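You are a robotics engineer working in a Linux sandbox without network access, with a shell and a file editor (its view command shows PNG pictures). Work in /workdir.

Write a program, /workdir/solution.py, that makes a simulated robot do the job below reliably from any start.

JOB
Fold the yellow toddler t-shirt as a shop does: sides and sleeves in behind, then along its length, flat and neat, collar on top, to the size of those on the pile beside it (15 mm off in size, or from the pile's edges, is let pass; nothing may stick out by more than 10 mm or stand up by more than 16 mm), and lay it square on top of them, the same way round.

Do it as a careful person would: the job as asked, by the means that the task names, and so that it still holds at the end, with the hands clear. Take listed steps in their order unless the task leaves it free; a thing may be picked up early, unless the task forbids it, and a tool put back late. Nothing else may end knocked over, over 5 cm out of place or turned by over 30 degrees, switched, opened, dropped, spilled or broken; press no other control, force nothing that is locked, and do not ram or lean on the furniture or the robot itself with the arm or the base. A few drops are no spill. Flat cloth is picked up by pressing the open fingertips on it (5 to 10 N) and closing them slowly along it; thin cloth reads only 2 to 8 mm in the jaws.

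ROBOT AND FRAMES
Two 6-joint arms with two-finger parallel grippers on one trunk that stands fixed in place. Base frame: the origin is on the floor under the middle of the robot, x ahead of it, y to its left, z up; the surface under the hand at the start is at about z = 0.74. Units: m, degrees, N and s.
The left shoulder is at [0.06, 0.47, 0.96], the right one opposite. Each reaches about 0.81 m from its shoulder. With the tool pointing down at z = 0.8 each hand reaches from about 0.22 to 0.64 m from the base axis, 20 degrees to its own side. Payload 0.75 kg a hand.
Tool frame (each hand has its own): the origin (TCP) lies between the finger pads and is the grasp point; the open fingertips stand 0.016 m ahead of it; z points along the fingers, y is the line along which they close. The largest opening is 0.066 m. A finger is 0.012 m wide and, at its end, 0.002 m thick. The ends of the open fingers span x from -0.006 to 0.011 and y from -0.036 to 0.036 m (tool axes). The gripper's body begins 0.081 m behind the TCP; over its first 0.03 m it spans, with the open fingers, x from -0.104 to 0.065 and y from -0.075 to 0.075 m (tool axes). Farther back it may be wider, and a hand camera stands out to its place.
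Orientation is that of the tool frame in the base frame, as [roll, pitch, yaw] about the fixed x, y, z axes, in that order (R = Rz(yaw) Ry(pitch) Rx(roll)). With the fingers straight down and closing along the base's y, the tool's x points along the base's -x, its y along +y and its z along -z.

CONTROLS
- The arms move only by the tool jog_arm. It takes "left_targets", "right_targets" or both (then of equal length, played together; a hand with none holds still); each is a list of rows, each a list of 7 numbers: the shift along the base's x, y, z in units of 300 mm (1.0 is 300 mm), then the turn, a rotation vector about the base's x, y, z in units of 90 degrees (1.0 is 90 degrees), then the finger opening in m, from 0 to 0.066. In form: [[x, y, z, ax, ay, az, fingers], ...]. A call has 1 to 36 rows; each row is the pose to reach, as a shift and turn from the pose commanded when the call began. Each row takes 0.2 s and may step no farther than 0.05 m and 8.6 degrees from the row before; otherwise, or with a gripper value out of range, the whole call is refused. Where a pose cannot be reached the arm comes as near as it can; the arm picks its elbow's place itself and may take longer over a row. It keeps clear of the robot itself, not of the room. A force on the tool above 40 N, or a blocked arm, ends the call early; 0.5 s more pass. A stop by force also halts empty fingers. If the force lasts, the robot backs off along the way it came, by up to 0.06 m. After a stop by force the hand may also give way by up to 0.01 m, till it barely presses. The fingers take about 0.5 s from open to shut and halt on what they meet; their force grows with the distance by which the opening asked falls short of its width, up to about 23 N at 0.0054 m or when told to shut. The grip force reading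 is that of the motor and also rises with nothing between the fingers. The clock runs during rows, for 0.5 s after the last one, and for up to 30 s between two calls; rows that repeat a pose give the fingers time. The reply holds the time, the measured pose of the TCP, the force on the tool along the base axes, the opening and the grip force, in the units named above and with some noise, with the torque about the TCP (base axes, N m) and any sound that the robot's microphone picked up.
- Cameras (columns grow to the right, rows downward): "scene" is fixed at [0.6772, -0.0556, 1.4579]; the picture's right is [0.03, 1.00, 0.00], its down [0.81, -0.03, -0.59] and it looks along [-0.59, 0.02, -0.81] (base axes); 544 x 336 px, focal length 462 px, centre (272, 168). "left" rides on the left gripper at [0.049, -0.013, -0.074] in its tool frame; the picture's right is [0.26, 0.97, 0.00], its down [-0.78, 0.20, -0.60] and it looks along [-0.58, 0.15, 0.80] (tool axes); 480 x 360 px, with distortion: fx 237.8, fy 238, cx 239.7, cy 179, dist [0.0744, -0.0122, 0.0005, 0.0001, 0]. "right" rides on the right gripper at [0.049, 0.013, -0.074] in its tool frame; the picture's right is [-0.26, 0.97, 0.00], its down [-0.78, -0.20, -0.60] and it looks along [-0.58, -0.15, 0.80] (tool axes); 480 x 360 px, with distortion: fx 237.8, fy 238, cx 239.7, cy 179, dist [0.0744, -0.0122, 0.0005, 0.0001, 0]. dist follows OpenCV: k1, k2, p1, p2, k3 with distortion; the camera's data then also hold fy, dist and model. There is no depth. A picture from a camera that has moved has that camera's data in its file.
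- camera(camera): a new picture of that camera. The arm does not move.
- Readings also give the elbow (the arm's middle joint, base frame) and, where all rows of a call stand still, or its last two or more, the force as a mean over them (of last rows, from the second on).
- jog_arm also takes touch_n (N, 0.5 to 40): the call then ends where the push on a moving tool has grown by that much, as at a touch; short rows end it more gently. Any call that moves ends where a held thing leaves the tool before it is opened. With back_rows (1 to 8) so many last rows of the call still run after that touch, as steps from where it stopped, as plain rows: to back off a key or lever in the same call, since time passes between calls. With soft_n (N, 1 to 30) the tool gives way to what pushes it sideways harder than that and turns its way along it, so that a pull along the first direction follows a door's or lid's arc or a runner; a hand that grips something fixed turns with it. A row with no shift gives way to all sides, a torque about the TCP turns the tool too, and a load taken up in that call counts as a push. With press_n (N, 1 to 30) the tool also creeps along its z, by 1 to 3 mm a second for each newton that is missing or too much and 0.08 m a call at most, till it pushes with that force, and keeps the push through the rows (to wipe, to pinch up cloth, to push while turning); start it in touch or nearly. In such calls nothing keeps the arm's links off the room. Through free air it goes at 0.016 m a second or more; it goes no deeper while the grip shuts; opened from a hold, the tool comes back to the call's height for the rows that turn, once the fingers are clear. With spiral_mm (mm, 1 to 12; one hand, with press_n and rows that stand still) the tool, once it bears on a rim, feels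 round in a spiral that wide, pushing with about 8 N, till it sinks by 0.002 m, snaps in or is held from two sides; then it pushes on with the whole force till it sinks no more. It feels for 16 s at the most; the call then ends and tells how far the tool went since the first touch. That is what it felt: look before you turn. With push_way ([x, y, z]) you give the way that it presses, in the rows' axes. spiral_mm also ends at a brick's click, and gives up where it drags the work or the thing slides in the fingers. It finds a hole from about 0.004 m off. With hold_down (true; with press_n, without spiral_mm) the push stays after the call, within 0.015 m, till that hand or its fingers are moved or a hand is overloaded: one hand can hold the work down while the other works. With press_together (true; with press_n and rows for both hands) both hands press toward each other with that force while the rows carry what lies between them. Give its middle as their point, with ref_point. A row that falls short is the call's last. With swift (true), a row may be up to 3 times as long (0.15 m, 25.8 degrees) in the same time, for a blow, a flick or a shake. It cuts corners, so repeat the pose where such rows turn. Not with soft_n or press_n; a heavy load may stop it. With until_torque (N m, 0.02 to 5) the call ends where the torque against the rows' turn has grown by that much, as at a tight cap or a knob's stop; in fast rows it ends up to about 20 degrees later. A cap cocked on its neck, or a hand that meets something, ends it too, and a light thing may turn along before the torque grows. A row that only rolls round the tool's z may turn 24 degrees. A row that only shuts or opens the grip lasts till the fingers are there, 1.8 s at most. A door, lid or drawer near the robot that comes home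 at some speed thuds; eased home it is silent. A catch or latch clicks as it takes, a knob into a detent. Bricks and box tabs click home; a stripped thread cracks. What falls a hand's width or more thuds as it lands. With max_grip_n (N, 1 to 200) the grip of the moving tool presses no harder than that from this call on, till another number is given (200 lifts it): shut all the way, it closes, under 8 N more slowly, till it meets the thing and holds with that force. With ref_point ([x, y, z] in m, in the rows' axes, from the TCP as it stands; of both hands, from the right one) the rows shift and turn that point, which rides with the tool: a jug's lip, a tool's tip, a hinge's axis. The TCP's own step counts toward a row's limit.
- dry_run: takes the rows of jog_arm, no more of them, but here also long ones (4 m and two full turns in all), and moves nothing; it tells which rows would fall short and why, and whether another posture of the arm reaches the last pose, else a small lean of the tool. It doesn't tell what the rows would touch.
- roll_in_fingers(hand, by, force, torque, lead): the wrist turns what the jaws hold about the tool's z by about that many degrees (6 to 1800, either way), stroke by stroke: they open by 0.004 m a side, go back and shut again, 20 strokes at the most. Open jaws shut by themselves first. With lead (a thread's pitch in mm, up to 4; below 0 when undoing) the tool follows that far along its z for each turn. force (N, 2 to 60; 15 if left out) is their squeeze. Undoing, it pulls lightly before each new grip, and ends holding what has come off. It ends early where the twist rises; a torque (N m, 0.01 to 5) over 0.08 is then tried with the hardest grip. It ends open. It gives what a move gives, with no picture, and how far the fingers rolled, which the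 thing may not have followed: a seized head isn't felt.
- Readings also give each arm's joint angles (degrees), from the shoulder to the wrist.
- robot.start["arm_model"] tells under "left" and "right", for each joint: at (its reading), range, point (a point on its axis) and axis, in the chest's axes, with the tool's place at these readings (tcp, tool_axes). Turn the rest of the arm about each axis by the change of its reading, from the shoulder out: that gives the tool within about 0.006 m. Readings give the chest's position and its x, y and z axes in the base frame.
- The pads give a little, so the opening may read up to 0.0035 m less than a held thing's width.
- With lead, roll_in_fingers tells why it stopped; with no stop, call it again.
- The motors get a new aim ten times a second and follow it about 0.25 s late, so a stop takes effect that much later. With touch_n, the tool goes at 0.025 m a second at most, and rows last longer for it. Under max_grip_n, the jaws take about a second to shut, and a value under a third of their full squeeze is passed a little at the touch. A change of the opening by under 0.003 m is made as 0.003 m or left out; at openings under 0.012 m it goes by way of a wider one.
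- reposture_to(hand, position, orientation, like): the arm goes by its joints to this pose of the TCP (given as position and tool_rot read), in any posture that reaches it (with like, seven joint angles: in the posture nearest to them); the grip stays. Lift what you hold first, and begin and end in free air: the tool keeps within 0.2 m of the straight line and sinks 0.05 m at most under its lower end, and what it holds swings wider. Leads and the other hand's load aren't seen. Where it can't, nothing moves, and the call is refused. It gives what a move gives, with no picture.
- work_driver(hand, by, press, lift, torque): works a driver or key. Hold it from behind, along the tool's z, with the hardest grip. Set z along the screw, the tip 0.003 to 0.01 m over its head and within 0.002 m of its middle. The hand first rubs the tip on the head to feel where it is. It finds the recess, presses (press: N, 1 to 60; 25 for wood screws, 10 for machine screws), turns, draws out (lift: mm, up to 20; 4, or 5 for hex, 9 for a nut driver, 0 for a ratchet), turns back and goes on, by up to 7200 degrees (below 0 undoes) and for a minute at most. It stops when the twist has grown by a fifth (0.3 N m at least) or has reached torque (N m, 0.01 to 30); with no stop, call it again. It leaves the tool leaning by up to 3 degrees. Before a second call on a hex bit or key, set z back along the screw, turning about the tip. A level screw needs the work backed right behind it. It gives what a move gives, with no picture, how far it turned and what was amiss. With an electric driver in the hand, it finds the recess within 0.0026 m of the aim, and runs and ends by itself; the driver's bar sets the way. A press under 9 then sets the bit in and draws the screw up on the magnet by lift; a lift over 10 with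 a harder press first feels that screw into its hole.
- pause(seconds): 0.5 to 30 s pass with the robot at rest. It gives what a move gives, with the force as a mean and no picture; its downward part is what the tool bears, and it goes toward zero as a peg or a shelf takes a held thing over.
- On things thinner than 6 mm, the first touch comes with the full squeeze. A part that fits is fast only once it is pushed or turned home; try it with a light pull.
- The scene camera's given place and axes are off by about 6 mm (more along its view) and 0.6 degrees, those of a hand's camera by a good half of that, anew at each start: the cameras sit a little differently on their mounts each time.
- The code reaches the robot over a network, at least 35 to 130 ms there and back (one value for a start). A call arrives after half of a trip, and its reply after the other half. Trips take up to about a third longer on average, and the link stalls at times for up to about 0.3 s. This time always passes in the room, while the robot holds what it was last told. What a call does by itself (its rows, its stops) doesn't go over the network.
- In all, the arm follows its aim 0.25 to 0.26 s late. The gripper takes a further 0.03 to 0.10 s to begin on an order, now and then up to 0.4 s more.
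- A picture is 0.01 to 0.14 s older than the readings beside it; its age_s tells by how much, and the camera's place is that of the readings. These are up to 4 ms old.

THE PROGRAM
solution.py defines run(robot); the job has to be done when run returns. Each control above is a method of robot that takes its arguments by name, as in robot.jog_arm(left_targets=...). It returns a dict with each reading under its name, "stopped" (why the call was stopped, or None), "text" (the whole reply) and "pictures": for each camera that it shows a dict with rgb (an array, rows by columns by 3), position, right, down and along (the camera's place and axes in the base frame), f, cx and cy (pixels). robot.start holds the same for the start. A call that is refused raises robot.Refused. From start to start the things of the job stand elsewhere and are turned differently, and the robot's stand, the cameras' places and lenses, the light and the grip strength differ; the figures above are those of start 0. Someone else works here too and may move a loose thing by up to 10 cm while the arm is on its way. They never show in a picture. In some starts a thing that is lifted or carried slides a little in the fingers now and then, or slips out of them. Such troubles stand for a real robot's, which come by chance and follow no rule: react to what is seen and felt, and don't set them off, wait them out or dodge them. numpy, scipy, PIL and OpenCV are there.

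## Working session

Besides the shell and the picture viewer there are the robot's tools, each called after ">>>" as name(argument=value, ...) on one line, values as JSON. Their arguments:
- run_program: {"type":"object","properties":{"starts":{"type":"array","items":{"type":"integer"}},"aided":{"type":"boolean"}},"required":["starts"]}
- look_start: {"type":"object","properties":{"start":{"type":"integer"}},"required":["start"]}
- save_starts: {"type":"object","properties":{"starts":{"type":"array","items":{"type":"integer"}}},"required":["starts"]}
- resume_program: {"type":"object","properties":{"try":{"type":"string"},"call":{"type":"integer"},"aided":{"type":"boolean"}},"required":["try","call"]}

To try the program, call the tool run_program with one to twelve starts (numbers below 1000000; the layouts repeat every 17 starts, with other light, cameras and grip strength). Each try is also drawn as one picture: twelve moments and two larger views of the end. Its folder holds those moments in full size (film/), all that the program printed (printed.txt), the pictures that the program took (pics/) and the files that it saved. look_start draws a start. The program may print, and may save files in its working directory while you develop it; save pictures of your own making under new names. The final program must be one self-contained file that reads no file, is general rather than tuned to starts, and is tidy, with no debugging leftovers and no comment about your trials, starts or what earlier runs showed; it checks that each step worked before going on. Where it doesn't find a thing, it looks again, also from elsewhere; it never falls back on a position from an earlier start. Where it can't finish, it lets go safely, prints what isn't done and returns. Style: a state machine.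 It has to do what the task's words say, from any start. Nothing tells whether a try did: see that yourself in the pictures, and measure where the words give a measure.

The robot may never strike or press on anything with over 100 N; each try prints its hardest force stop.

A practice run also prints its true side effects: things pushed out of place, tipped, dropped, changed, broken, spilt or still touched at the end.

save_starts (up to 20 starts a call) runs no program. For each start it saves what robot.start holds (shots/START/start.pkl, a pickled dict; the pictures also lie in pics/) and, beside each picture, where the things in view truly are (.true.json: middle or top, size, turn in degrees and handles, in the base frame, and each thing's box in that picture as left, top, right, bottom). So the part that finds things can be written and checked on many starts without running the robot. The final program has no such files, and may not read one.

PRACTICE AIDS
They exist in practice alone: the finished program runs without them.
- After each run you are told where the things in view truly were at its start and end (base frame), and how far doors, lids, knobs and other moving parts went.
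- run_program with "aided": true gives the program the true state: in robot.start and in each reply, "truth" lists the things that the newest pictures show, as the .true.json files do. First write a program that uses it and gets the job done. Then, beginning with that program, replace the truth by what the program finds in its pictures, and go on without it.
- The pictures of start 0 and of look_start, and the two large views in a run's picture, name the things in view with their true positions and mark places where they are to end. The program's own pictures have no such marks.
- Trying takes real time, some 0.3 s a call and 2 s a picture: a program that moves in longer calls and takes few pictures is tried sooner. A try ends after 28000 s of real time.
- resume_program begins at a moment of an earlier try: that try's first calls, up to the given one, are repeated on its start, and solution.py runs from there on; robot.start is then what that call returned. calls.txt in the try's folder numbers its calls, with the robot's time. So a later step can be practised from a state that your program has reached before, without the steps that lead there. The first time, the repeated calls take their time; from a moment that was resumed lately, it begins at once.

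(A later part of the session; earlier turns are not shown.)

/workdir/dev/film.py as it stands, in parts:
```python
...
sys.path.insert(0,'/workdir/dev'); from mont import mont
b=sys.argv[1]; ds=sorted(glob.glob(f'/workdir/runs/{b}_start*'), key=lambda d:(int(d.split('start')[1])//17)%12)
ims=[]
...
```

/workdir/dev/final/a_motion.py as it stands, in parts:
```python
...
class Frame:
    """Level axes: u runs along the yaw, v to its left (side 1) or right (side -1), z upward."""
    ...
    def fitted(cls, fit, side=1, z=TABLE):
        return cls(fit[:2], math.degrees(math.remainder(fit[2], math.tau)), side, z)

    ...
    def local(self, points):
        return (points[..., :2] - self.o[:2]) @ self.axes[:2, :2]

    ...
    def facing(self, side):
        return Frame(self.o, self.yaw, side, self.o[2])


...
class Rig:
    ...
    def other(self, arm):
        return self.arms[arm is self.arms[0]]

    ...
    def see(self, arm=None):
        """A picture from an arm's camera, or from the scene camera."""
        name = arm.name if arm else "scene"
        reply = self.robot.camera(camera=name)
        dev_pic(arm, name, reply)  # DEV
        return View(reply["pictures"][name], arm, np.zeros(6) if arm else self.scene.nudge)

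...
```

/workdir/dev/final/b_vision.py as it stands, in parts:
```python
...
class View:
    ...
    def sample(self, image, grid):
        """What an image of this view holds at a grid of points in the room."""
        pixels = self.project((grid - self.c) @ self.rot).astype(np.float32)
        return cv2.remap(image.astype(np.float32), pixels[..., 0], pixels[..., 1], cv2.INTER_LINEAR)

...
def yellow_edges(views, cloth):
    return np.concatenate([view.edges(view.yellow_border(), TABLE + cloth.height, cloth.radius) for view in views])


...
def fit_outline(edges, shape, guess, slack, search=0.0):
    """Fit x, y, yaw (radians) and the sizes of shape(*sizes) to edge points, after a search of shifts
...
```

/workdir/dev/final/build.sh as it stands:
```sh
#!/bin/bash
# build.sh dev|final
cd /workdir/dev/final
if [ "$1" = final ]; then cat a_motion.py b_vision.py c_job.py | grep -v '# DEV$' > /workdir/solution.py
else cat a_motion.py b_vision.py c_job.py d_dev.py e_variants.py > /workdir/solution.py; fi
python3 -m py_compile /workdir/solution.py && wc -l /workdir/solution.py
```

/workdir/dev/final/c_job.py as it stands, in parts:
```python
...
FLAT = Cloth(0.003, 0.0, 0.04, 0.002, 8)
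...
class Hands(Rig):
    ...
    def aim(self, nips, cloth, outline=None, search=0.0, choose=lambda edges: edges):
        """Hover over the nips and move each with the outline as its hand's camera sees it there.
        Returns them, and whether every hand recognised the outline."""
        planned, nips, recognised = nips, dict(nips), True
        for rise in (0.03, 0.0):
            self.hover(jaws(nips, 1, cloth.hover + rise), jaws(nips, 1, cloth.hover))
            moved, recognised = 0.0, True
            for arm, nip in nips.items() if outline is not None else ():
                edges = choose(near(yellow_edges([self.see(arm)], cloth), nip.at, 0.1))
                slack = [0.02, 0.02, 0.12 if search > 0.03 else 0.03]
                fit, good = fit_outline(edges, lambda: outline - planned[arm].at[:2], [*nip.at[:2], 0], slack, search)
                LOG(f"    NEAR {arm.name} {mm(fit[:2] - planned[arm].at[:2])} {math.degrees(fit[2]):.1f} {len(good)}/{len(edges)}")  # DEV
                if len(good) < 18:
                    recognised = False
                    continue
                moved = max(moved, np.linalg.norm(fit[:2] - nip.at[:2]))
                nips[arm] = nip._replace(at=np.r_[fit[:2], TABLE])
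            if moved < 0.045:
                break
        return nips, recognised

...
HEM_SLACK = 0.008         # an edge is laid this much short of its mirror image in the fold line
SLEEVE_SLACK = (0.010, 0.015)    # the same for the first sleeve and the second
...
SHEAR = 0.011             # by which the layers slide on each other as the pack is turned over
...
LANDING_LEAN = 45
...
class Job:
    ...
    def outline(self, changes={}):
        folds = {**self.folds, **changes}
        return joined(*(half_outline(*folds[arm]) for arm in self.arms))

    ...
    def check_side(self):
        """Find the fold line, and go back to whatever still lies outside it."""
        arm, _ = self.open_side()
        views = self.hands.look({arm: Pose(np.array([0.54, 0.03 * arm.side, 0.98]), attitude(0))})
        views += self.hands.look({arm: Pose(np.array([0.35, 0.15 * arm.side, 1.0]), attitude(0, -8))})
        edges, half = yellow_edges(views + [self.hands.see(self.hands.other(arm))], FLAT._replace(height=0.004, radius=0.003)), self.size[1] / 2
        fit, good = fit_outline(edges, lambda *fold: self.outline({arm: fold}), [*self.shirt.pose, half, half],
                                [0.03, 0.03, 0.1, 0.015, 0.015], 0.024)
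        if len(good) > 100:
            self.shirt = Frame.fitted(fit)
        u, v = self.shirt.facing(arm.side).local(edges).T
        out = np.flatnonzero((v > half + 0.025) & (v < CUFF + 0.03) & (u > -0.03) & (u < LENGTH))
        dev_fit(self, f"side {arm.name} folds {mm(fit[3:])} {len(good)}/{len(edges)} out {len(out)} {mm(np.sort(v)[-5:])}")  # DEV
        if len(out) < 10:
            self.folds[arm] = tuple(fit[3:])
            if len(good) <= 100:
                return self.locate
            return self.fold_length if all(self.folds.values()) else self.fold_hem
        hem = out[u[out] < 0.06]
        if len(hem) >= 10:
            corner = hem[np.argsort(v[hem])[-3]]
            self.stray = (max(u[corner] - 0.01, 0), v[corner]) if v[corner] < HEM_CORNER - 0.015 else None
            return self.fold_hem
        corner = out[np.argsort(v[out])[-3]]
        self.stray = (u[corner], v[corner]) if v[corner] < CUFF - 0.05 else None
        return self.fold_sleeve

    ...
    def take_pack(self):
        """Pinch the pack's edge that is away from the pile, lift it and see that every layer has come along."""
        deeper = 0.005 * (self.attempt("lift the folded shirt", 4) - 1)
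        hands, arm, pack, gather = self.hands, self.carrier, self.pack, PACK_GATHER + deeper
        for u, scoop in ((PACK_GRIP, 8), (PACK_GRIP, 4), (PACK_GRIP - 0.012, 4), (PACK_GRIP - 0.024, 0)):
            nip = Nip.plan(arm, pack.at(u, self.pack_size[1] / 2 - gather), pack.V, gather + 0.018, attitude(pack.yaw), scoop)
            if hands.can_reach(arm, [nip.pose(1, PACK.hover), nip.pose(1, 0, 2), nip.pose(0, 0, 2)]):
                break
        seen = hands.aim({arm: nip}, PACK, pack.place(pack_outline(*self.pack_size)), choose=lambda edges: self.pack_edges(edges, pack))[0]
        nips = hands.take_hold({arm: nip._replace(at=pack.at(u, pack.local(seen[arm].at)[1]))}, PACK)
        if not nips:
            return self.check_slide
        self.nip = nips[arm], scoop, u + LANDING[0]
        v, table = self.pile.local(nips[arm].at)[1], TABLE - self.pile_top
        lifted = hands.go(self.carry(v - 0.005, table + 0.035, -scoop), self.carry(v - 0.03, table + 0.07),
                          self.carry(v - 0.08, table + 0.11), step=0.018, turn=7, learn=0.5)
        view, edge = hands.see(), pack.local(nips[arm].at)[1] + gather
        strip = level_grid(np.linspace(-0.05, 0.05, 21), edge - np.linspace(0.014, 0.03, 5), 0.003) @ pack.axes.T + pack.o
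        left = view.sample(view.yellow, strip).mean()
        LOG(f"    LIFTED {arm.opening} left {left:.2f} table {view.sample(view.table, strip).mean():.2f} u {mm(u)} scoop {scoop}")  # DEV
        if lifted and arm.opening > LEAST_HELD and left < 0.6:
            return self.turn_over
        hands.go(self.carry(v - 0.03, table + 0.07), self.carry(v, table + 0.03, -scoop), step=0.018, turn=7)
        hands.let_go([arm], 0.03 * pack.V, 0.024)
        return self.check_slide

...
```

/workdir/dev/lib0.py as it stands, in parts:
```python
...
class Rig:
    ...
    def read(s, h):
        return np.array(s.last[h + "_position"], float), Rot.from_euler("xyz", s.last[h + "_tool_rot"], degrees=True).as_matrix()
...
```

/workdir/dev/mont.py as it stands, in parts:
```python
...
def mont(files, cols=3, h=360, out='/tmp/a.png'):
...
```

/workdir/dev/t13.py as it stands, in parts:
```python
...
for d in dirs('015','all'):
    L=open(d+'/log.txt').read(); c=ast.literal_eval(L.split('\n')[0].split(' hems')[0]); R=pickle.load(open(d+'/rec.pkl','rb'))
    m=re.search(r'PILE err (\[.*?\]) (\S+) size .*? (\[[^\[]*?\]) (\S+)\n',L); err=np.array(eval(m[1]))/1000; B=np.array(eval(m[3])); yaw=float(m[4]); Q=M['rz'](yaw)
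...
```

```bash
cd /workdir/dev/final; python3 - <<'E'
s=open('c_job.py').read()
s=s.replace("                if len(good) < 18:\n","                if len(good) < max(18, 0.5 * len(edges)):\n")
old=s[s.index("        edges, half = yellow_edges(views + [self.hands.see(self.hands.other(arm))]"):s.index("        u, v = self.shirt.facing(arm.side).local(edges).T")]
new='''        views.append(self.hands.see(self.hands.other(arm)))
        edges, half, before = yellow_edges(views, FLAT._replace(height=0.004, radius=0.003)), self.size[1] / 2, self.shirt
        for search in (0.024, 0.104):
            fit, good = fit_outline(edges, lambda *fold: self.outline({arm: fold}), [*before.pose, half, half],
                                    [0.03, 0.03, 0.1, 0.015, 0.015], search)
            found = len(good) > max(100, 0.4 * len(edges))
            if found:
                self.shirt = Frame.fitted(fit)
                break
'''
s=s.replace(old,new)
s=s.replace('''            if len(good) <= 100:
                return self.locate
            return self.fold_length if all(self.folds.values()) else self.fold_hem
''','''            if not found or np.linalg.norm(self.shirt.o - before.o) > 0.03:
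                return self.locate
            return self.fold_length if all(self.folds.values()) else self.fold_hem
''')
open('c_job.py','w').write(s)
E
grep -n "FIT side" /workdir/runs/016_start*/log.txt | head -5; grep -h "FIT side" /tmp/mock/start*/log.txt | cut -c1-120 | head -20; sed -n 1,40p /workdir/dev/mont.py; grep -h "variant\|^{" /workdir/runs/016_start*/log.txt | head -14
```

```text
    FIT side left folds [88, 90] 551/553 out 0 [90, 90, 91, 91, 91] at [ 0.279 -0.   ] -0.0 
    FIT side right folds [88, 90] 584/585 out 0 [91, 91, 91, 91, 91] at [ 0.279 -0.   ] -0.1 
    FIT side left folds [89, 89] 564/565 out 0 [90, 90, 90, 91, 91] at [ 0.279 -0.   ] 0.0 
    FIT side right folds [88, 90] 584/584 out 0 [92, 92, 92, 92, 92] at [ 0.279 -0.   ] 0.2 
    FIT side left folds [89, 90] 537/538 out 0 [91, 91, 91, 91, 91] at [ 0.278 -0.001] 0.0 
    FIT side right folds [88, 90] 570/570 out 0 [91, 91, 91, 91, 91] at [ 0.279 -0.001] 0.1 
    FIT side left folds [89, 89] 556/559 out 0 [90, 90, 91, 91, 91] at [ 0.279 -0.   ] -0.0 
    FIT side right folds [88, 90] 584/584 out 0 [91, 91, 91, 92, 92] at [ 0.279 -0.001] 0.1 
    FIT side left folds [89, 90] 558/559 out 0 [91, 91, 91, 91, 91] at [ 0.279 -0.001] 0.0 
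    FIT side right folds [88, 89] 576/576 out 0 [91, 91, 91, 91, 92] at [ 0.279 -0.001] 0.1 
    FIT side left folds [90, 89] 379/622 out 220 [231, 233, 235, 235, 238] at [ 0.279 -0.001] 0.1 
    FIT side left folds [90, 89] 377/615 out 220 [232, 234, 234, 237, 237] at [ 0.279 -0.001] 0.1 
    FIT side left folds [90, 89] 377/617 out 219 [231, 233, 233, 236, 237] at [ 0.279 -0.001] 0.1 
    FIT side left folds [90, 89] 377/617 out 219 [231, 233, 233, 236, 237] at [ 0.279 -0.001] 0.1 
    FIT side left folds [89, 90] 543/544 out 0 [91, 91, 91, 92, 92] at [0.278 0.   ] 0.1 
    FIT side right folds [87, 90] 573/575 out 0 [90, 90, 90, 90, 91] at [ 0.278 -0.001] 0.2 
    FIT side left folds [89, 90] 540/540 out 0 [91, 91, 91, 91, 91] at [ 0.279 -0.001] 0.1 
    FIT side right folds [87, 90] 574/575 out 0 [91, 91, 91, 91, 91] at [ 0.279 -0.001] 0.1 
    FIT side left folds [89, 90] 540/540 out 0 [91, 91, 91, 91, 91] at [ 0.279 -0.001] 0.1 
    FIT side right folds [87, 90] 574/575 out 0 [91, 91, 91, 91, 91] at [ 0.279 -0.001] 0.1 
import sys, cv2, numpy as np
def mont(files, cols=3, h=360, out='/tmp/a.png'):
    ims=[]
    for f in files:
        i=cv2.imread(f) if isinstance(f,str) else f
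        i=cv2.resize(i,(int(round(i.shape[1]*h/i.shape[0])),h),interpolation=cv2.INTER_AREA if h<i.shape[0] else cv2.INTER_CUBIC)
        if isinstance(f,str): cv2.putText(i,f.split('/')[-1][:-4],(4,14),0,0.5,(0,0,255),1)
        ims.append(i)
    rows=[np.hstack(ims[k:k+cols]) for k in range(0,len(ims),cols)]
    W=max(r.shape[1] for r in rows)
    cv2.imwrite(out,np.vstack([np.pad(r,((0,0),(0,W-r.shape[1]),(0,0))) for r in rows]))
if __name__=='__main__':
    mont(sys.argv[3:],int(sys.argv[1]),int(sys.argv[2]))
{'pre': 0.0, 'pu': -0.012, 'inner': 0.026, 'way': 'C', 'bl': -35, 'es': 8, 'crease': 1, 'pf': 0.012}
{'pre': 0.012, 'pu': -0.012, 'inner': 0.03, 'way': 'C', 'bl': -50, 'es': 8, 'crease': 0, 'pf': 0.022}
{'pre': 0.022, 'pu': -0.012, 'inner': 0.034, 'way': 'C', 'bl': -35, 'es': 11, 'crease': 1, 'pf': 0.012}
{'pre': 0.0, 'pu': 0.02, 'inner': 0.026, 'way': 'D', 'bl': -50, 'es': 11, 'crease': 0, 'pf': 0.022}
{'pre': 0.012, 'pu': 0.02, 'inner': 0.03, 'way': 'D', 'bl': -35, 'es': 8, 'crease': 1, 'pf': 0.022}
{'pre': 0.022, 'pu': 0.02, 'inner': 0.036, 'way': 'C', 'bl': -50, 'es': 8, 'crease': 0, 'pf': 0.012}
{'pre': 0.0, 'pu': -0.012, 'inner': 0.026, 'way': 'D', 'bl': -50, 'es': 8, 'crease': 0, 'pf': 0.022}
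{'pre': 0.012, 'pu': -0.012, 'inner': 0.03, 'way': 'D', 'bl': -35, 'es': 11, 'crease': 1, 'pf': 0.012}
{'pre': 0.022, 'pu': -0.012, 'inner': 0.034, 'way': 'D', 'bl': -50, 'es': 8, 'crease': 0, 'pf': 0.022}
{'pre': 0.0, 'pu': 0.02, 'inner': 0.026, 'way': 'C', 'bl': -35, 'es': 8, 'crease': 1, 'pf': 0.012}
{'pre': 0.012, 'pu': 0.02, 'inner': 0.03, 'way': 'C', 'bl': -50, 'es': 11, 'crease': 0, 'pf': 0.012}
{'pre': 0.012, 'pu': 0.005, 'inner': 0.028, 'way': 'C', 'bl': -50, 'es': 8, 'crease': 1, 'pf': 0.022}
```

```bash
cd /workdir/dev/final; cat > e_variants.py <<'E'
S2 = dict(SLEEVE_SLACK=(0.004, 0.009))
VARIANTS = [{}, S2, dict(SHEAR=0.017), dict(S2, SHEAR=0.017), {}, dict(HEM_SLACK=0.004), {}, dict(S2, HEM_SLACK=0.004), {}, dict(SHEAR=0.005), {}, dict(LANDING_LEAN=32)]
E
./build.sh dev; cd /tmp; for s in 1428 1502; do timeout 500 python3 /workdir/dev/mock2.py $s 2>&1 | tail -3; done; ls /workdir/shots | head -30 | tr '\n' ' '
```

```text
1343 /workdir/solution.py
The shirt lies folded on the pile.
done, sim time 177.2 unused []
The shirt lies folded on the pile.
done, sim time 176.6 unused []
0 1 10 11 12 13 14 15 16 2 205 225 245 265 285 3 305 308 328 348 368 388 391 4 5 6 7 8 9 
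```

>>> run_program(starts=[1428,1446,1464,1482,1502,1520,1538,1556,1575,1593,1612,1630], aided=true)

```text
start 1428: the program ran to its end; ended at 235 s after 179 calls; force stops 0; side effects: none; picture: runs/017_start1428/film.png
truly, at the start (base frame, m): yellow toddler t-shirt middle [0.416, 0.019, 0.742], its own corners (two of the hem, then the upper outer ends) [[0.245, -0.169, 0.742], [0.185, 0.126, 0.743], [0.469, 0.265, 0.743], [0.56, -0.187, 0.743]], the middle of its top edge [0.592, 0.055, 0.742], 100% lying open; folded blue t-shirt middle [0.438, -0.461, 0.77], turned -94.0 degrees; folded green t-shirt middle [0.443, -0.468, 0.75], turned -96.0 degrees
truly, at the end (base frame, m): yellow toddler t-shirt middle [0.425, -0.449, 0.791], its own corners (two of the hem, then the upper outer ends) [[0.531, -0.391, 0.786], [0.503, -0.489, 0.782], [0.447, -0.407, 0.792], [0.457, -0.471, 0.786]], the middle of its top edge [0.517, -0.451, 0.785], 29% lying open; folded blue t-shirt middle [0.438, -0.461, 0.77], turned -94.0 degrees; folded green t-shirt middle [0.443, -0.468, 0.75], turned -96.0 degrees
Not done: the shirt is not square on the pile.

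start 1446: the program ran to its end; ended at 201 s after 143 calls; force stops 0; side effects: none; picture: runs/017_start1446/film.png
truly, at the start (base frame, m): yellow toddler t-shirt middle [0.439, -0.004, 0.742], its own corners (two of the hem, then the upper outer ends) [[0.238, -0.16, 0.742], [0.23, 0.141, 0.742], [0.533, 0.229, 0.743], [0.546, -0.231, 0.743]], the middle of its top edge [0.619, 0.001, 0.742], 100% lying open; folded blue t-shirt middle [0.45, -0.418, 0.77], turned -73.0 degrees; folded green t-shirt middle [0.457, -0.419, 0.75], turned -76.0 degrees
truly, at the end (base frame, m): yellow toddler t-shirt middle [0.441, -0.433, 0.791], its own corners (two of the hem, then the upper outer ends) [[0.533, -0.37, 0.791], [0.539, -0.429, 0.791], [0.441, -0.371, 0.795], [0.463, -0.473, 0.789]], the middle of its top edge [0.529, -0.406, 0.788], 27% lying open; folded blue t-shirt middle [0.45, -0.418, 0.77], turned -73.0 degrees; folded green t-shirt middle [0.457, -0.419, 0.75], turned -76.0 degrees
Not done: the shirt's size is off; the shirt is not square on the pile.

start 1464: the program ran to its end; ended at 274 s after 197 calls; force stops 0; side effects: none; picture: runs/017_start1464/film.png
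truly, at the start (base frame, m): yellow toddler t-shirt middle [0.39, -0.081, 0.742], its own corners (two of the hem, then the upper outer ends) [[0.179, -0.224, 0.742], [0.191, 0.077, 0.742], [0.5, 0.145, 0.743], [0.482, -0.315, 0.743]], the middle of its top edge [0.57, -0.088, 0.742], 100% lying open; folded blue t-shirt middle [0.399, -0.503, 0.77], turned -109.0 degrees; folded green t-shirt middle [0.399, -0.512, 0.75], turned -112.0 degrees
truly, at the end (base frame, m): yellow toddler t-shirt middle [0.387, -0.502, 0.791], its own corners (two of the hem, then the upper outer ends) [[0.493, -0.48, 0.789], [0.465, -0.561, 0.792], [0.42, -0.459, 0.794], [0.399, -0.542, 0.79]], the middle of its top edge [0.48, -0.529, 0.788], 28% lying open; folded blue t-shirt middle [0.399, -0.503, 0.77], turned -109.0 degrees; folded green t-shirt middle [0.399, -0.512, 0.75], turned -112.0 degrees
Not done: the shirt is not square on the pile.

start 1482: the program ran to its end; ended at 231 s after 179 calls; force stops 0; side effects: none; picture: runs/017_start1482/film.png
truly, at the start (base frame, m): yellow toddler t-shirt middle [0.436, 0.039, 0.742], its own corners (two of the hem, then the upper outer ends) [[0.209, -0.076, 0.742], [0.258, 0.221, 0.742], [0.573, 0.25, 0.743], [0.498, -0.204, 0.743]], the middle of its top edge [0.613, 0.01, 0.742], 100% lying open; folded blue t-shirt middle [0.5, -0.384, 0.77], turned -70.0 degrees; folded green t-shirt middle [0.508, -0.385, 0.75], turned -73.0 degrees
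truly, at the end (base frame, m): yellow toddler t-shirt middle [0.471, -0.345, 0.789], its own corners (two of the hem, then the upper outer ends) [[0.505, -0.228, 0.763], [0.548, -0.303, 0.784], [0.494, -0.322, 0.804], [0.481, -0.308, 0.781]], the middle of its top edge [0.565, -0.357, 0.783], 28% lying open; folded blue t-shirt middle [0.5, -0.384, 0.77], turned -70.0 degrees; folded green t-shirt middle [0.508, -0.385, 0.75], turned -73.0 degrees
Not done: the shirt's size is off; the shirt is not square on the pile; the shirt is not flat.

start 1502: the program ran to its end; ended at 229 s after 179 calls; force stops 0; side effects: none; picture: runs/017_start1502/film.png
truly, at the start (base frame, m): yellow toddler t-shirt middle [0.458, 0.035, 0.742], its own corners (two of the hem, then the upper outer ends) [[0.218, -0.048, 0.742], [0.308, 0.239, 0.743], [0.624, 0.224, 0.743], [0.487, -0.215, 0.743]], the middle of its top edge [0.631, -0.019, 0.742], 100% lying open; folded blue t-shirt middle [0.516, -0.366, 0.77], turned -107.0 degrees; folded green t-shirt middle [0.516, -0.375, 0.75], turned -110.0 degrees
truly, at the end (base frame, m): yellow toddler t-shirt middle [0.499, -0.373, 0.791], its own corners (two of the hem, then the upper outer ends) [[0.607, -0.345, 0.789], [0.57, -0.409, 0.789], [0.534, -0.329, 0.795], [0.513, -0.428, 0.791]], the middle of its top edge [0.598, -0.378, 0.788], 28% lying open; folded blue t-shirt middle [0.516, -0.366, 0.77], turned -107.0 degrees; folded green t-shirt middle [0.516, -0.375, 0.75], turned -110.0 degrees
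Not done: the shirt is not square on the pile.

start 1520: the program ran to its end; ended at 235 s after 179 calls; force stops 0; side effects: none; picture: runs/017_start1520/film.png
truly, at the start (base frame, m): yellow toddler t-shirt middle [0.411, 0.018, 0.742], its own corners (two of the hem, then the upper outer ends) [[0.202, -0.127, 0.742], [0.21, 0.174, 0.742], [0.518, 0.245, 0.743], [0.506, -0.215, 0.743]], the middle of its top edge [0.591, 0.013, 0.742], 100% lying open; folded blue t-shirt middle [0.337, -0.364, 0.77], turned -73.0 degrees; folded green t-shirt middle [0.345, -0.364, 0.75], turned -75.0 degrees
truly, at the end (base frame, m): yellow toddler t-shirt middle [0.318, -0.368, 0.791], its own corners (two of the hem, then the upper outer ends) [[0.396, -0.303, 0.79], [0.416, -0.351, 0.786], [0.314, -0.312, 0.794], [0.348, -0.39, 0.789]], the middle of its top edge [0.4, -0.318, 0.791], 28% lying open; folded blue t-shirt middle [0.337, -0.364, 0.77], turned -73.0 degrees; folded green t-shirt middle [0.345, -0.364, 0.75], turned -75.0 degrees
Not done: the shirt is not square on the pile.

start 1538: the program ran to its end; ended at 228 s after 181 calls; force stops 1, the hardest at 44 N; side effects: none; picture: runs/017_start1538/film.png
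truly, at the start (base frame, m): yellow toddler t-shirt middle [0.421, 0.048, 0.742], its own corners (two of the hem, then the upper outer ends) [[0.266, -0.153, 0.742], [0.182, 0.136, 0.743], [0.453, 0.298, 0.743], [0.582, -0.145, 0.743]], the middle of its top edge [0.594, 0.099, 0.742], 100% lying open; folded blue t-shirt middle [0.298, -0.39, 0.77], turned -118.0 degrees; folded green t-shirt middle [0.295, -0.398, 0.75], turned -121.0 degrees
truly, at the end (base frame, m): yellow toddler t-shirt middle [0.283, -0.399, 0.785], its own corners (two of the hem, then the upper outer ends) [[0.391, -0.395, 0.79], [0.356, -0.461, 0.796], [0.319, -0.369, 0.793], [0.285, -0.447, 0.778]], the middle of its top edge [0.369, -0.44, 0.789], 25% lying open; folded blue t-shirt middle [0.319, -0.355, 0.77], turned -114.0 degrees; folded green t-shirt middle [0.316, -0.367, 0.75], turned -117.0 degrees
Not done: the shirt's size is off; the shirt is not square on the pile.

start 1556: the program ran to its end; ended at 240 s after 180 calls; force stops 0; side effects: none; picture: runs/017_start1556/film.png
truly, at the start (base frame, m): yellow toddler t-shirt middle [0.445, 0.024, 0.742], its own corners (two of the hem, then the upper outer ends) [[0.23, -0.113, 0.742], [0.251, 0.188, 0.742], [0.561, 0.246, 0.743], [0.53, -0.213, 0.743]], the middle of its top edge [0.624, 0.011, 0.742], 100% lying open; folded blue t-shirt middle [0.484, -0.399, 0.77], turned -100.0 degrees; folded green t-shirt middle [0.488, -0.406, 0.75], turned -102.0 degrees
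truly, at the end (base frame, m): yellow toddler t-shirt middle [0.47, -0.403, 0.792], its own corners (two of the hem, then the upper outer ends) [[0.565, -0.381, 0.791], [0.557, -0.446, 0.787], [0.494, -0.345, 0.796], [0.481, -0.459, 0.79]], the middle of its top edge [0.567, -0.412, 0.786], 26% lying open; folded blue t-shirt middle [0.485, -0.399, 0.77], turned -100.0 degrees; folded green t-shirt middle [0.488, -0.406, 0.75], turned -102.0 degrees
Not done: the shirt's size is off; the shirt is not square on the pile.

start 1575: the program ran to its end; ended at 184 s after 127 calls; force stops 1, the hardest at 40 N; side effects: none; picture: runs/017_start1575/film.png
truly, at the start (base frame, m): yellow toddler t-shirt middle [0.486, -0.068, 0.742], its own corners (two of the hem, then the upper outer ends) [[0.288, -0.227, 0.742], [0.274, 0.074, 0.743], [0.577, 0.167, 0.743], [0.597, -0.293, 0.743]], the middle of its top edge [0.666, -0.06, 0.742], 100% lying open; folded blue t-shirt middle [0.48, -0.498, 0.77], turned -118.0 degrees; folded green t-shirt middle [0.478, -0.506, 0.75], turned -120.0 degrees
truly, at the end (base frame, m): yellow toddler t-shirt middle [0.482, -0.031, 0.744], its own corners (two of the hem, then the upper outer ends) [[0.283, -0.156, 0.742], [0.293, 0.014, 0.753], [0.577, -0.044, 0.76], [0.587, -0.23, 0.742]], the middle of its top edge [0.658, 0.002, 0.742], 79% lying open
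Giving up: could not draw the shirt into reach
Not done: the sides are not folded in; the shirt is not folded along its length; the shirt is not on the pile.

start 1593: the program ran to its end; ended at 225 s after 179 calls; force stops 0; side effects: none; picture: runs/017_start1593/film.png
truly, at the start (base frame, m): yellow toddler t-shirt middle [0.461, 0.031, 0.742], its own corners (two of the hem, then the upper outer ends) [[0.254, -0.117, 0.742], [0.258, 0.184, 0.742], [0.565, 0.26, 0.743], [0.559, -0.201, 0.743]], the middle of its top edge [0.641, 0.029, 0.742], 100% lying open; folded blue t-shirt middle [0.379, -0.396, 0.77], turned -117.0 degrees; folded green t-shirt middle [0.376, -0.405, 0.75], turned -120.0 degrees
truly, at the end (base frame, m): yellow toddler t-shirt middle [0.369, -0.387, 0.79], its own corners (two of the hem, then the upper outer ends) [[0.479, -0.385, 0.791], [0.428, -0.461, 0.79], [0.407, -0.356, 0.793], [0.377, -0.428, 0.786]], the middle of its top edge [0.453, -0.43, 0.788], 29% lying open; folded blue t-shirt middle [0.379, -0.396, 0.77], turned -117.0 degrees; folded green t-shirt middle [0.376, -0.405, 0.75], turned -120.0 degrees
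The shirt lies folded on the pile.

start 1612: the program ran to its end; ended at 245 s after 187 calls; force stops 0; side effects: none; picture: runs/017_start1612/film.png
truly, at the start (base frame, m): yellow toddler t-shirt middle [0.496, 0.034, 0.742], its own corners (two of the hem, then the upper outer ends) [[0.255, -0.047, 0.742], [0.348, 0.24, 0.742], [0.664, 0.222, 0.743], [0.522, -0.217, 0.743]], the middle of its top edge [0.668, -0.022, 0.742], 100% lying open; folded blue t-shirt middle [0.518, -0.357, 0.77], turned -91.0 degrees; folded green t-shirt middle [0.524, -0.364, 0.75], turned -93.0 degrees
truly, at the end (base frame, m): yellow toddler t-shirt middle [0.51, -0.378, 0.791], its own corners (two of the hem, then the upper outer ends) [[0.606, -0.335, 0.791], [0.602, -0.405, 0.787], [0.532, -0.327, 0.794], [0.533, -0.417, 0.79]], the middle of its top edge [0.606, -0.368, 0.788], 28% lying open; folded blue t-shirt middle [0.518, -0.357, 0.77], turned -91.0 degrees; folded green t-shirt middle [0.524, -0.364, 0.75], turned -93.0 degrees
Not done: the shirt is not square on the pile; the shirt is not flat.

start 1630: the program ran to its end; ended at 230 s after 179 calls; force stops 0; side effects: none; picture: runs/017_start1630/film.png
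truly, at the start (base frame, m): yellow toddler t-shirt middle [0.412, -0.064, 0.742], its own corners (two of the hem, then the upper outer ends) [[0.208, -0.216, 0.742], [0.206, 0.086, 0.742], [0.512, 0.167, 0.743], [0.513, -0.29, 0.742]], the middle of its top edge [0.592, -0.063, 0.742], 100% lying open; folded blue t-shirt middle [0.518, -0.367, 0.772], turned -71.0 degrees; folded green t-shirt middle [0.525, -0.366, 0.751], turned -74.0 degrees
truly, at the end (base frame, m): yellow toddler t-shirt middle [0.499, -0.375, 0.792], its own corners (two of the hem, then the upper outer ends) [[0.569, -0.306, 0.795], [0.592, -0.357, 0.788], [0.499, -0.323, 0.794], [0.528, -0.403, 0.79]], the middle of its top edge [0.579, -0.323, 0.795], 28% lying open; folded blue t-shirt middle [0.518, -0.366, 0.77], turned -71.0 degrees; folded green t-shirt middle [0.525, -0.366, 0.75], turned -74.0 degrees
Not done: the shirt is not square on the pile.
```

```bash
cd /workdir/runs; for d in 017_start*; do echo "#### $d $(head -1 $d/log.txt)"; grep -E "^    (RESULT|TRUE|SLID|LIFTED|PACK|PILE near|HEIGHT)" $d/log.txt | cut -c1-230 | sed 's/box.*own/own/' | grep -v "^    PATS" | awk '/TRUE/{t++} {print}' | head -12; done | cut -c1-200 | head -170
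```

```text
#### 017_start1428 {}
    HEIGHT 38 8095
    PILE near size [190, 172] 643 err [-1, 3] 0.3 true [ 0.438 -0.461] -4.0
    PACK [-2, -3] 1.3 size [197, 170] 488/528 top 36 c [-9, -3, 12] own [[89, -41, 6], [83, 22, 4], [9, -47, 11], [14, 39, 14]]
    PACK [2, 1] -0.9 size [195, 176] 266/283 top 36 c [-9, -4, 11] own [[87, -41, 6], [82, 22, 4], [10, -48, 9], [13, 39, 13]]
    PILE near size [190, 172] 426 err [-1, 2] -0.0 true [ 0.438 -0.461] -4.0
    SLID [-3, 1] 0.2 top 36 c [-9, 3, 11] own [[87, -35, 6], [82, 29, 4], [10, -42, 9], [13, 45, 13]]
    LIFTED 0.0064 left 0.00 table 0.00 u -10 scoop 8
    RESULT held lean 45.0 end -66 edge 89 moved 1 o 0.0064
    TRUE top 68 c [-10, 17, 17] own [[86, 78, 3], [66, -20, 3], [7, 59, 12], [19, -6, 8]] pile [ 0.438 -0.461] -4.0 mine [-1, 2]
    RESULT seen neck [85, 20] -3 0.029 sides [[101, 115], [78, 76]] fold [93, 93] level 25 bump 30 ['the shirt is not square on the pile', 'the shirt is not flat']
    TRUE top 55 c [-10, 15, 15] own [[86, 77, 3], [66, -20, 4], [7, 59, 12], [19, -6, 8]] pile [ 0.438 -0.461] -4.0 mine [-1, 3]
    RESULT seen neck [82, 18] 0 0.030 sides [[101, 117], [77, 76]] fold [97, 96] level 22 bump 15 ['the shirt is not square on the pile']
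#### 017_start1446 {'SLEEVE_SLACK': (0.004, 0.009)}
    HEIGHT 38 8047
    PILE near size [190, 172] 639 err [-1, 0] -0.3 true [ 0.45  -0.418] 17.0
    PACK [1, -3] -0.9 size [193, 171] 423/522 top 33 c [-13, 0, 12] own [[87, -37, 6], [87, 18, 5], [-3, -56, 11], [-1, 50, 15]]
    PACK [3, -2] -1.2 size [193, 168] 209/250 top 31 c [-13, 0, 12] own [[88, -38, 6], [87, 16, 5], [-2, -57, 9], [1, 50, 14]]
    PILE near size [190, 172] 414 err [0, -2] -0.7 true [ 0.45  -0.418] 17.0
    SLID [0, -1] -0.4 top 31 c [-7, -1, 12] own [[93, -41, 6], [93, 14, 5], [3, -58, 9], [7, 49, 14]]
    LIFTED 0.0065 left 0.00 table 0.89 u -10 scoop 8
    RESULT held lean 45.0 end -63 edge 82 moved 3 o 0.0065
    TRUE top 69 c [-11, -4, 18] own [[94, 24, 12], [79, -28, 8], [7, 49, 17], [1, -49, 13]] pile [ 0.45  -0.418] 17.0 mine [0, -2]
    RESULT seen neck [83, -6] -6 0.028 sides [[71, 66], [90, 98]] fold [93, 93] level 30 bump 15 ["the shirt's size is off", 'the shirt is not square on the pile']
    TRUE top 42 c [-11, -8, 15] own [[94, 24, 11], [82, -33, 9], [7, 49, 17], [-2, -55, 10]] pile [ 0.45  -0.418] 17.0 mine [0, 0]
    RESULT seen neck [81, -11] 0 0.033 sides [[68, 69], [91, 101]] fold [94, 93] level 21 bump 6 ["the shirt's size is off", 'the shirt is not square on the pile']
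#### 017_start1464 {'SHEAR': 0.017}
    HEIGHT 41 8065
    PILE near size [190, 171] 595 err [3, 5] 0.2 true [ 0.399 -0.503] -19.0
    PACK [-3, -6] 0.3 size [199, 171] 470/518 top 34 c [-14, 1, 12] own [[76, -37, 6], [78, 18, 4], [1, -46, 11], [3, 48, 15]]
    PACK [0, -1] -0.1 size [196, 176] 262/294 top 32 c [-15, -3, 11] own [[76, -41, 6], [77, 16, 4], [2, -50, 10], [3, 45, 13]]
    PILE near size [191, 172] 408 err [5, 4] -0.3 true [ 0.399 -0.503] -19.0
    SLID [-6, -1] 1.1 top 32 c [-12, 4, 11] own [[79, -33, 6], [80, 24, 4], [6, -43, 10], [6, 52, 13]]
    PACK [-1, 3] -0.1 size [195, 177] 273/306 top 32 c [-15, -2, 11] own [[75, -41, 6], [78, 15, 4], [2, -50, 10], [3, 45, 13]]
    PILE near size [190, 172] 412 err [5, 4] -0.3 true [ 0.399 -0.503] -19.0
    SLID [-1, 3] -0.2 top 32 c [-6, 9, 11] own [[83, -30, 6], [86, 26, 4], [10, -38, 10], [12, 56, 13]]
    LIFTED 0.0064 left 0.00 table 1.00 u -10 scoop 8
    RESULT held lean 45.0 end -66 edge 82 moved 3 o 0.0061
    TRUE top 73 c [-10, 7, 17] own [[81, 57, 9], [78, -25, 15], [4, 55, 14], [12, -32, 14]] pile [ 0.399 -0.503] -19.0 mine [5, 4]
#### 017_start1482 {'SLEEVE_SLACK': (0.004, 0.009), 'SHEAR': 0.017}
    HEIGHT 36 8100
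    PILE near size [189, 171] 647 err [-4, -2] -0.5 true [ 0.5   -0.384] 20.0
    PACK [-3, -5] 0.8 size [199, 165] 369/498 top 46 c [-11, 2, 13] own [[75, -30, 7], [74, 6, 4], [14, -53, 11], [12, 66, 19]]
    PACK [2, 3] 0.6 size [197, 161] 204/257 top 40 c [-11, 1, 12] own [[73, -35, 7], [75, 1, 4], [12, -56, 10], [14, 64, 18]]
    PILE near size [189, 171] 419 err [-2, -3] -0.8 true [ 0.5   -0.384] 20.0
    SLID [-1, 3] 1.1 top 40 c [-8, 4, 12] own [[76, -31, 7], [77, 4, 4], [15, -53, 10], [16, 67, 18]]
    LIFTED 0.0033 left 0.00 table 0.24 u -10 scoop 8
    RESULT held lean 45.0 end -75 edge 81 moved -1 o 0.003
    TRUE top 47 c [-7, 44, 18] own [[72, 114, 4], [72, 51, 4], [21, 64, 35], [10, 74, 1]] pile [ 0.5   -0.384] 20.0 mine [-2, -3]
    RESULT seen neck [89, 3] -12 0.029 sides [[109, 127], [73, 71]] fold [92, 99] level 30 bump 16 ['the shirt is not square on the pile', 'the shirt is not flat']
    TRUE top 48 c [-8, 42, 16] own [[71, 118, -1], [73, 51, 4], [22, 59, 34], [10, 74, 1]] pile [ 0.5   -0.384] 20.0 mine [-2, -4]
    RESULT seen neck [120, 7] -15 0.029 sides [[111, 133], [67, 69]] fold [90, 99] level 18 bump 33 ["the shirt's size is off", 'the shirt is not square on the pile', 'the shirt is not flat']
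#### 017_start1502 {}
    HEIGHT 42 8100
    PILE near size [190, 173] 624 err [1, 3] 0.7 true [ 0.516 -0.366] -17.0
    PACK [-4, 0] 1.1 size [200, 165] 484/534 top 42 c [-11, -5, 12] own [[89, -46, 7], [68, 7, 4], [13, -48, 9], [12, 49, 13]]
    PACK [-3, -3] 0.7 size [198, 170] 266/275 top 40 c [-10, -6, 12] own [[88, -48, 7], [68, 6, 3], [13, -51, 7], [14, 48, 10]]
    PILE near size [190, 172] 438 err [0, 4] 0.1 true [ 0.516 -0.366] -17.0
    SLID [-6, -3] 0.7 top 40 c [-13, -7, 12] own [[86, -48, 7], [65, 5, 3], [11, -52, 7], [10, 47, 10]]
    LIFTED 0.0037 left 0.00 table 1.00 u -10 scoop 8
    RESULT held lean 0.0 end -63 edge 26 moved -2 o 0.0037
    TRUE top 64 c [-11, 0, 15] own [[82, 50, 9], [63, -16, 9], [6, 46, 15], [16, -55, 11]] pile [ 0.516 -0.366] -17.0 mine [0, 4]
    RESULT seen neck [87, 24] 3 0.033 sides [[79, 96], [88, 88]] fold [99, 86] level 25 bump 28 ['the shirt is not flat']
    TRUE top 55 c [-12, -5, 14] own [[82, 50, 9], [64, -20, 9], [6, 45, 16], [16, -56, 11]] pile [ 0.516 -0.366] -17.0 mine [0, 3]
    RESULT seen neck [86, 23] 6 0.033 sides [[77, 95], [91, 88]] fold [100, 76] level 24 bump 15 ['the shirt is not square on the pile']
#### 017_start1520 {'HEM_SLACK': 0.004}
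    HEIGHT 38 8100
    PILE near size [189, 171] 617 err [0, -1] 0.4 true [ 0.337 -0.364] 17.0
    PACK [-1, -2] 0.3 size [194, 165] 468/507 top 35 c [-12, 1, 12] own [[80, -21, 5], [85, 17, 8], [10, -49, 10], [5, 40, 15]]
    PACK [2, 0] -1.2 size [195, 169] 233/244 top 34 c [-10, 1, 12] own [[81, -22, 5], [86, 16, 7], [11, -49, 8], [7, 40, 14]]
    PILE near size [190, 171] 409 err [1, -2] -0.2 true [ 0.337 -0.364] 17.0
    SLID [1, 0] -0.7 top 34 c [-4, 1, 12] own [[87, -23, 5], [92, 14, 7], [16, -49, 8], [14, 40, 14]]
    LIFTED 0.0065 left 0.00 table 0.88 u -10 scoop 8
    RESULT held lean 45.0 end -64 edge 84 moved 3 o 0.0062
    TRUE top 76 c [-17, -1, 16] own [[73, 34, 10], [78, -20, 5], [-4, 51, 17], [3, -39, 7]] pile [ 0.337 -0.364] 17.0 mine [1, -2]
    RESULT seen neck [76, 20] 6 0.035 sides [[78, 95], [98, 89]] fold [108, 80] level 24 bump 34 ['the shirt is not square on the pile', 'the shirt is not flat']
    TRUE top 58 c [-18, -3, 14] own [[73, 34, 10], [79, -20, 6], [-4, 51, 17], [3, -39, 9]] pile [ 0.337 -0.364] 17.0 mine [1, 1]
    RESULT seen neck [76, 31] 6 0.035 sides [[86, 103], [85, 77]] fold [113, 80] level 21 bump 15 ['the shirt is not square on the pile']
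#### 017_start1538 {}
    HEIGHT 36 8095
    PILE near size [189, 172] 595 err [-2, 1] 0.1 true [ 0.298 -0.39 ] -28.0
    PACK [-2, -3] -0.2 size [196, 170] 470/527 top 36 c [-9, -4, 12] own [[85, -44, 13], [83, 6, 4], [9, -40, 13], [9, 50, 14]]
    PACK [-2, 3] 0.4 size [193, 174] 277/311 top 35 c [-8, -2, 11] own [[84, -44, 12], [82, 4, 4], [11, -41, 9], [10, 52, 13]]
    PILE near size [189, 171] 397 err [-1, 0] -0.3 true [ 0.298 -0.39 ] -28.0
    SLID [-6, 4] 1.4 top 35 c [-12, 4, 11] own [[81, -36, 12], [79, 13, 4], [9, -34, 9], [6, 59, 13]]
    PACK [0, 0] -0.8 size [193, 174] 266/298 top 35 c [-8, -3, 11] own [[84, -45, 13], [82, 4, 4], [11, -41, 9], [11, 52, 12]]
    PILE near size [189, 171] 396 err [-1, 0] -0.4 true [ 0.298 -0.39 ] -28.0
    SLID [0, 0] -0.7 top 35 c [-5, 0, 11] own [[87, -44, 13], [85, 5, 4], [14, -39, 9], [15, 54, 12]]
    LIFTED 0.005 left 0.00 table 1.00 u -10 scoop 8
    RESULT held lean 31.499999999999996 end -65 edge 83 moved -1 o 0.0049
    TRUE top 64 c [-12, 1, 17] own [[82, 49, 11], [73, -3, 10], [3, 43, 14], [9, -44, 11]] pile [ 0.298 -0.39 ] -28.0 mine [-1, 0]
#### 017_start1556 {'SLEEVE_SLACK': (0.004, 0.009), 'HEM_SLACK': 0.004}
    HEIGHT 44 8100
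    PILE near size [191, 173] 648 err [7, 4] 0.7 true [ 0.484 -0.399] -10.0
    PACK [-3, 0] -1.9 size [198, 165] 465/515 top 36 c [-18, -4, 12] own [[71, -31, 6], [77, 19, 4], [2, -62, 10], [-1, 55, 16]]
    PACK [-2, 5] 1.5 size [198, 169] 266/316 top 32 c [-18, -4, 12] own [[68, -33, 6], [79, 17, 4], [2, -62, 8], [0, 55, 16]]
    PILE near size [191, 172] 444 err [6, 5] 0.4 true [ 0.484 -0.399] -10.0
    SLID [-7, 4] 2.6 top 32 c [-16, 7, 12] own [[71, -17, 6], [78, 33, 4], [7, -50, 8], [-2, 68, 16]]
    PACK [-1, 1] 0.6 size [199, 170] 267/318 top 32 c [-17, -4, 12] own [[69, -33, 6], [79, 17, 4], [3, -63, 9], [1, 55, 15]]
    PILE near size [191, 172] 433 err [7, 5] 0.3 true [ 0.484 -0.399] -10.0
    SLID [-2, 1] 0.8 top 32 c [-10, 5, 12] own [[77, -22, 6], [85, 28, 4], [11, -53, 9], [7, 65, 15]]
    LIFTED 0.0035 left 0.00 table 1.00 u -10 scoop 8
    RESULT held lean 45.0 end -62 edge 86 moved 1 o 0.003
    TRUE top 61 c [-12, 4, 18] own [[76, 37, 11], [77, -24, 7], [3, 63, 22], [5, -47, 14]] pile [ 0.484 -0.399] -10.0 mine [7, 5]
#### 017_start1575 {}
    HEIGHT 39 8093
    PILE near size [190, 172] 618 err [-1, -4] 0.1 true [ 0.48  -0.498] -28.0
#### 017_start1593 {'SHEAR': 0.005}
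    HEIGHT 35 8100
    PILE near size [189, 173] 627 err [-2, 2] -0.1 true [ 0.379 -0.396] -27.0
    PACK [-2, 1] -0.2 size [197, 164] 463/529 top 37 c [-9, -5, 12] own [[83, -37, 6], [78, 25, 4], [9, -47, 11], [10, 40, 13]]
    PACK [-2, -2] 1.2 size [194, 176] 226/254 top 34 c [-7, -2, 12] own [[84, -37, 6], [80, 26, 4], [11, -44, 10], [14, 44, 12]]
    PILE near size [189, 171] 435 err [-3, 0] -0.2 true [ 0.379 -0.396] -27.0
    SLID [-5, -3] 1.8 top 34 c [-11, -3, 12] own [[81, -36, 6], [74, 27, 4], [8, -45, 10], [8, 44, 12]]
    LIFTED 0.0051 left 0.00 table 0.23 u -10 scoop 8
    RESULT held lean 45.0 end -65 edge 87 moved 2 o 0.0048
    TRUE top 70 c [-10, 11, 16] own [[85, 57, 10], [72, -27, 10], [7, 53, 13], [12, -28, 7]] pile [ 0.379 -0.396] -27.0 mine [-3, 0]
    RESULT seen neck [88, 12] 0 0.029 sides [[95, 102], [82, 83]] fold [95, 89] level 21 bump 44 ['the shirt is not square on the pile', 'the shirt is not flat']
    TRUE top 50 c [-11, 8, 13] own [[85, 57, 10], [73, -31, 12], [6, 51, 13], [12, -29, 7]] pile [ 0.379 -0.396] -27.0 mine [-3, 2]
    RESULT seen neck [84, 7] 3 0.030 sides [[94, 100], [80, 84]] fold [98, 90] level 19 bump 9 []
#### 017_start1612 {}
    HEIGHT 39 7938
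    PILE near size [190, 172] 625 err [1, -1] 0.2 true [ 0.518 -0.357] -1.0
    PACK [-3, -2] 0.2 size [197, 170] 497/535 top 38 c [-12, 0, 12] own [[80, -36, 7], [78, 13, 4], [9, -44, 10], [6, 45, 15]]
    PACK [0, -2] 0.4 size [196, 172] 253/272 top 37 c [-12, -1, 11] own [[80, -38, 7], [79, 12, 4], [10, -47, 8], [8, 44, 14]]
    PILE near size [190, 171] 416 err [1, -2] -0.3 true [ 0.518 -0.357] -1.0
    SLID [-3, -2] 0.8 top 37 c [-10, -2, 11] own [[82, -39, 7], [80, 11, 4], [13, -48, 8], [9, 43, 14]]
    LIFTED 0.0044 left 0.00 table 1.00 u -10 scoop 8
    RESULT held lean 45.0 end -64 edge 90 moved 2 o 0.004
    TRUE top 66 c [-6, -10, 17] own [[88, 28, 10], [80, -45, 10], [15, 35, 14], [14, -54, 12]] pile [ 0.518 -0.357] -1.0 mine [1, -2]
    RESULT seen neck [91, -5] -3 0.032 sides [[66, 78], [102, 105]] fold [91, 84] level 31 bump 22 ['the shirt is not square on the pile', 'the shirt is not flat']
    TRUE top 56 c [-7, -14, 16] own [[88, 28, 10], [81, -44, 10], [15, 35, 14], [16, -55, 11]] pile [ 0.518 -0.357] -1.0 mine [1, 0]
    RESULT seen neck [89, -7] 0 0.032 sides [[63, 77], [104, 105]] fold [99, 79] level 24 bump 11 ['the shirt is not square on the pile']
#### 017_start1630 {'LANDING_LEAN': 32}
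    HEIGHT 38 8100
    PILE near size [191, 171] 603 err [-2, 0] -0.4 true [ 0.518 -0.367] 19.0
    PACK [-2, -3] 1.3 size [199, 169] 423/501 top 36 c [-11, -1, 12] own [[76, -21, 4], [82, 12, 4], [4, -38, 14], [-7, 46, 15]]
    PACK [-2, -7] -2.9 size [195, 176] 213/234 top 35 c [-11, 2, 11] own [[76, -17, 4], [83, 17, 4], [10, -40, 10], [-6, 49, 12]]
    PILE near size [190, 171] 419 err [-2, -3] -0.5 true [ 0.518 -0.366] 19.0
    SLID [-3, -6] -2.4 top 35 c [-11, -5, 11] own [[75, -29, 4], [83, 6, 4], [8, -48, 10], [-5, 42, 12]]
    LIFTED 0.0067 left 0.00 table 1.00 u -10 scoop 8
    RESULT held lean 32.0 end -68 edge 77 moved 1 o 0.0067
    TRUE top 75 c [-17, 3, 17] own [[70, 40, 14], [73, -16, 9], [-1, 48, 14], [-2, -37, 10]] pile [ 0.518 -0.366] 19.0 mine [-2, -3]
    RESULT seen neck [80, 24] 6 0.031 sides [[87, 99], [96, 80]] fold [110, 75] level 21 bump 34 ['the shirt is not square on the pile', 'the shirt is not flat']
    TRUE top 56 c [-17, 0, 15] own [[70, 39, 15], [73, -16, 10], [-1, 48, 14], [-3, -38, 10]] pile [ 0.518 -0.366] 19.0 mine [-2, -2]
    RESULT seen neck [75, 25] 12 0.033 sides [[85, 97], [95, 78]] fold [115, 77] level 19 bump 13 ['the shirt is not square on the pile']
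```

```bash
cd /workdir/dev; cat > v.py <<'E'
"""shared loader for the new rec format"""
import sys, glob, cv2, pickle, numpy as np, os, re
sys.path.insert(0,'/workdir/dev'); from mont import mont
M={}
exec(''.join(open('/workdir/dev/final/'+f).read() for f in ('a_motion.py','b_vision.py','c_job.py')),M); M['LOG']=lambda x:None
def dirs(b,st):
    return sorted(glob.glob(f'/workdir/runs/{b}_start*'),key=lambda d:int(d.split('start')[1])) if st=='all' else [f'/workdir/runs/{b}_start{s}' for s in st.split(',')]
def load(d):
    R=pickle.load(open(d+'/rec.pkl','rb')); A={}
    for h,v in R['arms'].items(): a=object.__new__(M['Arm']); a.__dict__.update(v); A[h]=a
    R['A']=A; return R
def view(R,x):
    a=R['A'].get(x['cam'])
    if a: a.q=x['q']; a.opening=x['opening']; return M['View'](x['pic'],a)
    return M['View'](x['pic'],None,R['nudge'])
def sel(R,tag,cam=None): return [x for x in R['rec'] if x['tag']==tag and (cam is None or x['cam'][0]==cam)]
def pile(R,k=0):
    B=[x['truth']['blue'] for x in R['rec'] if 'blue' in x['truth']]
    if B: B=B[-1]; return M['Frame'](B['centre'],B['yaw']+90,1,0.78)
    p=R['pile']; return M['Frame'](p[:2],np.degrees(p[2]),1,0.78)
def ortho(V,F,u0,u1,v0,v1,z,ppm):
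    us=np.arange(u1,u0,-1/ppm); vs=np.arange(v1,v0,-1/ppm)
    G=M['level_grid'](us,vs,z).astype(float)@F.axes.T+F.o
    out=np.zeros(G.shape,np.float32); best=np.zeros(G.shape[:2])
    for v in V:
        ok=v.sample(cv2.erode((~v.hand).astype(np.uint8),np.ones((5,5))),G)>0.99
        d=G-v.c; w=ok*(d@v.rot[:,2]>0)*(-d[...,2])/np.linalg.norm(d,axis=-1)**2.5
        im=v.sample(v.rgb,G); m=w>best; out[m]=im[m]; best[m]=w[m]
    return np.ascontiguousarray(np.clip(out*215,0,255).astype(np.uint8)[...,::-1])
def label(im,t,c=(0,0,255)): cv2.putText(im,t,(4,16),0,0.5,c,1); return im
E
cat > show.py <<'E'
"""show.py BATCH STARTS cols height tag:cam[:k] ..."""
from v import *
b,st,cols,h=sys.argv[1:5]; ims=[]
for d in dirs(b,st):
    R=load(d)
    if len(sys.argv)==5: print(d,[(x['tag'],x['cam'][0]) for x in R['rec']]); continue
    for spec in sys.argv[5:]:
        t,c,*k=spec.split(':')
        try: i=sel(R,t,c)[int(k[0]) if k else 0]['pic']['rgb'][...,::-1]
        except IndexError: i=np.zeros((360,480,3),np.uint8)
        ims.append(label(cv2.resize(i[::-1,::-1] if c!='s' else i,(480,360)).copy(),d.split('start')[1]+' '+spec))
if ims: mont(ims,int(cols),int(h))
E
cat > top.py <<'E'
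"""top.py BATCH STARTS cols round... : top views of inspect rounds (0,1,.. or -1) in the true pile frame; h0 = heights"""
from v import *
b,st,cols=sys.argv[1:4]; ims=[]; ppm=int(os.environ.get('PPM',1050))
for d in dirs(b,st):
    R=load(d); xs=sel(R,'inspect'); F=pile(R)
    for k in sys.argv[4:]:
        hm=k[0]=='h'; k=int(k.lstrip('h')); groups=[xs[i:i+5] for i in range(0,len(xs),5)]
        if not groups or k>=len(groups): ims.append(np.zeros((int(.28*ppm),int(.28*ppm),3),np.uint8)); continue
        V=[view(R,x) for x in groups[k]]
        if hm:
            u,v,H=M['relief'](V,F); im=cv2.applyColorMap((np.clip(np.nan_to_num(H)/0.05,0,1)*255).astype(np.uint8),cv2.COLORMAP_JET); im[np.isnan(H)]=0
            im=cv2.resize(np.pad(im[::-1,::-1],((15,15),(15,15),(0,0))),(int(.28*ppm),)*2)
        else: im=ortho(V,F,-.14,.14,-.14,.14,0.014,ppm)
        cv2.rectangle(im,(int(.05*ppm),int(.0405*ppm)),(int(.23*ppm),int(.2395*ppm)),(255,255,255) if hm else (255,0,0),1)
        ims.append(label(im,d.split('start')[1]+f' {k}'))
mont(ims,int(cols),ims[0].shape[0])
E
python3 top.py 017 all 6 0 -1
```

```text
(no output)
```

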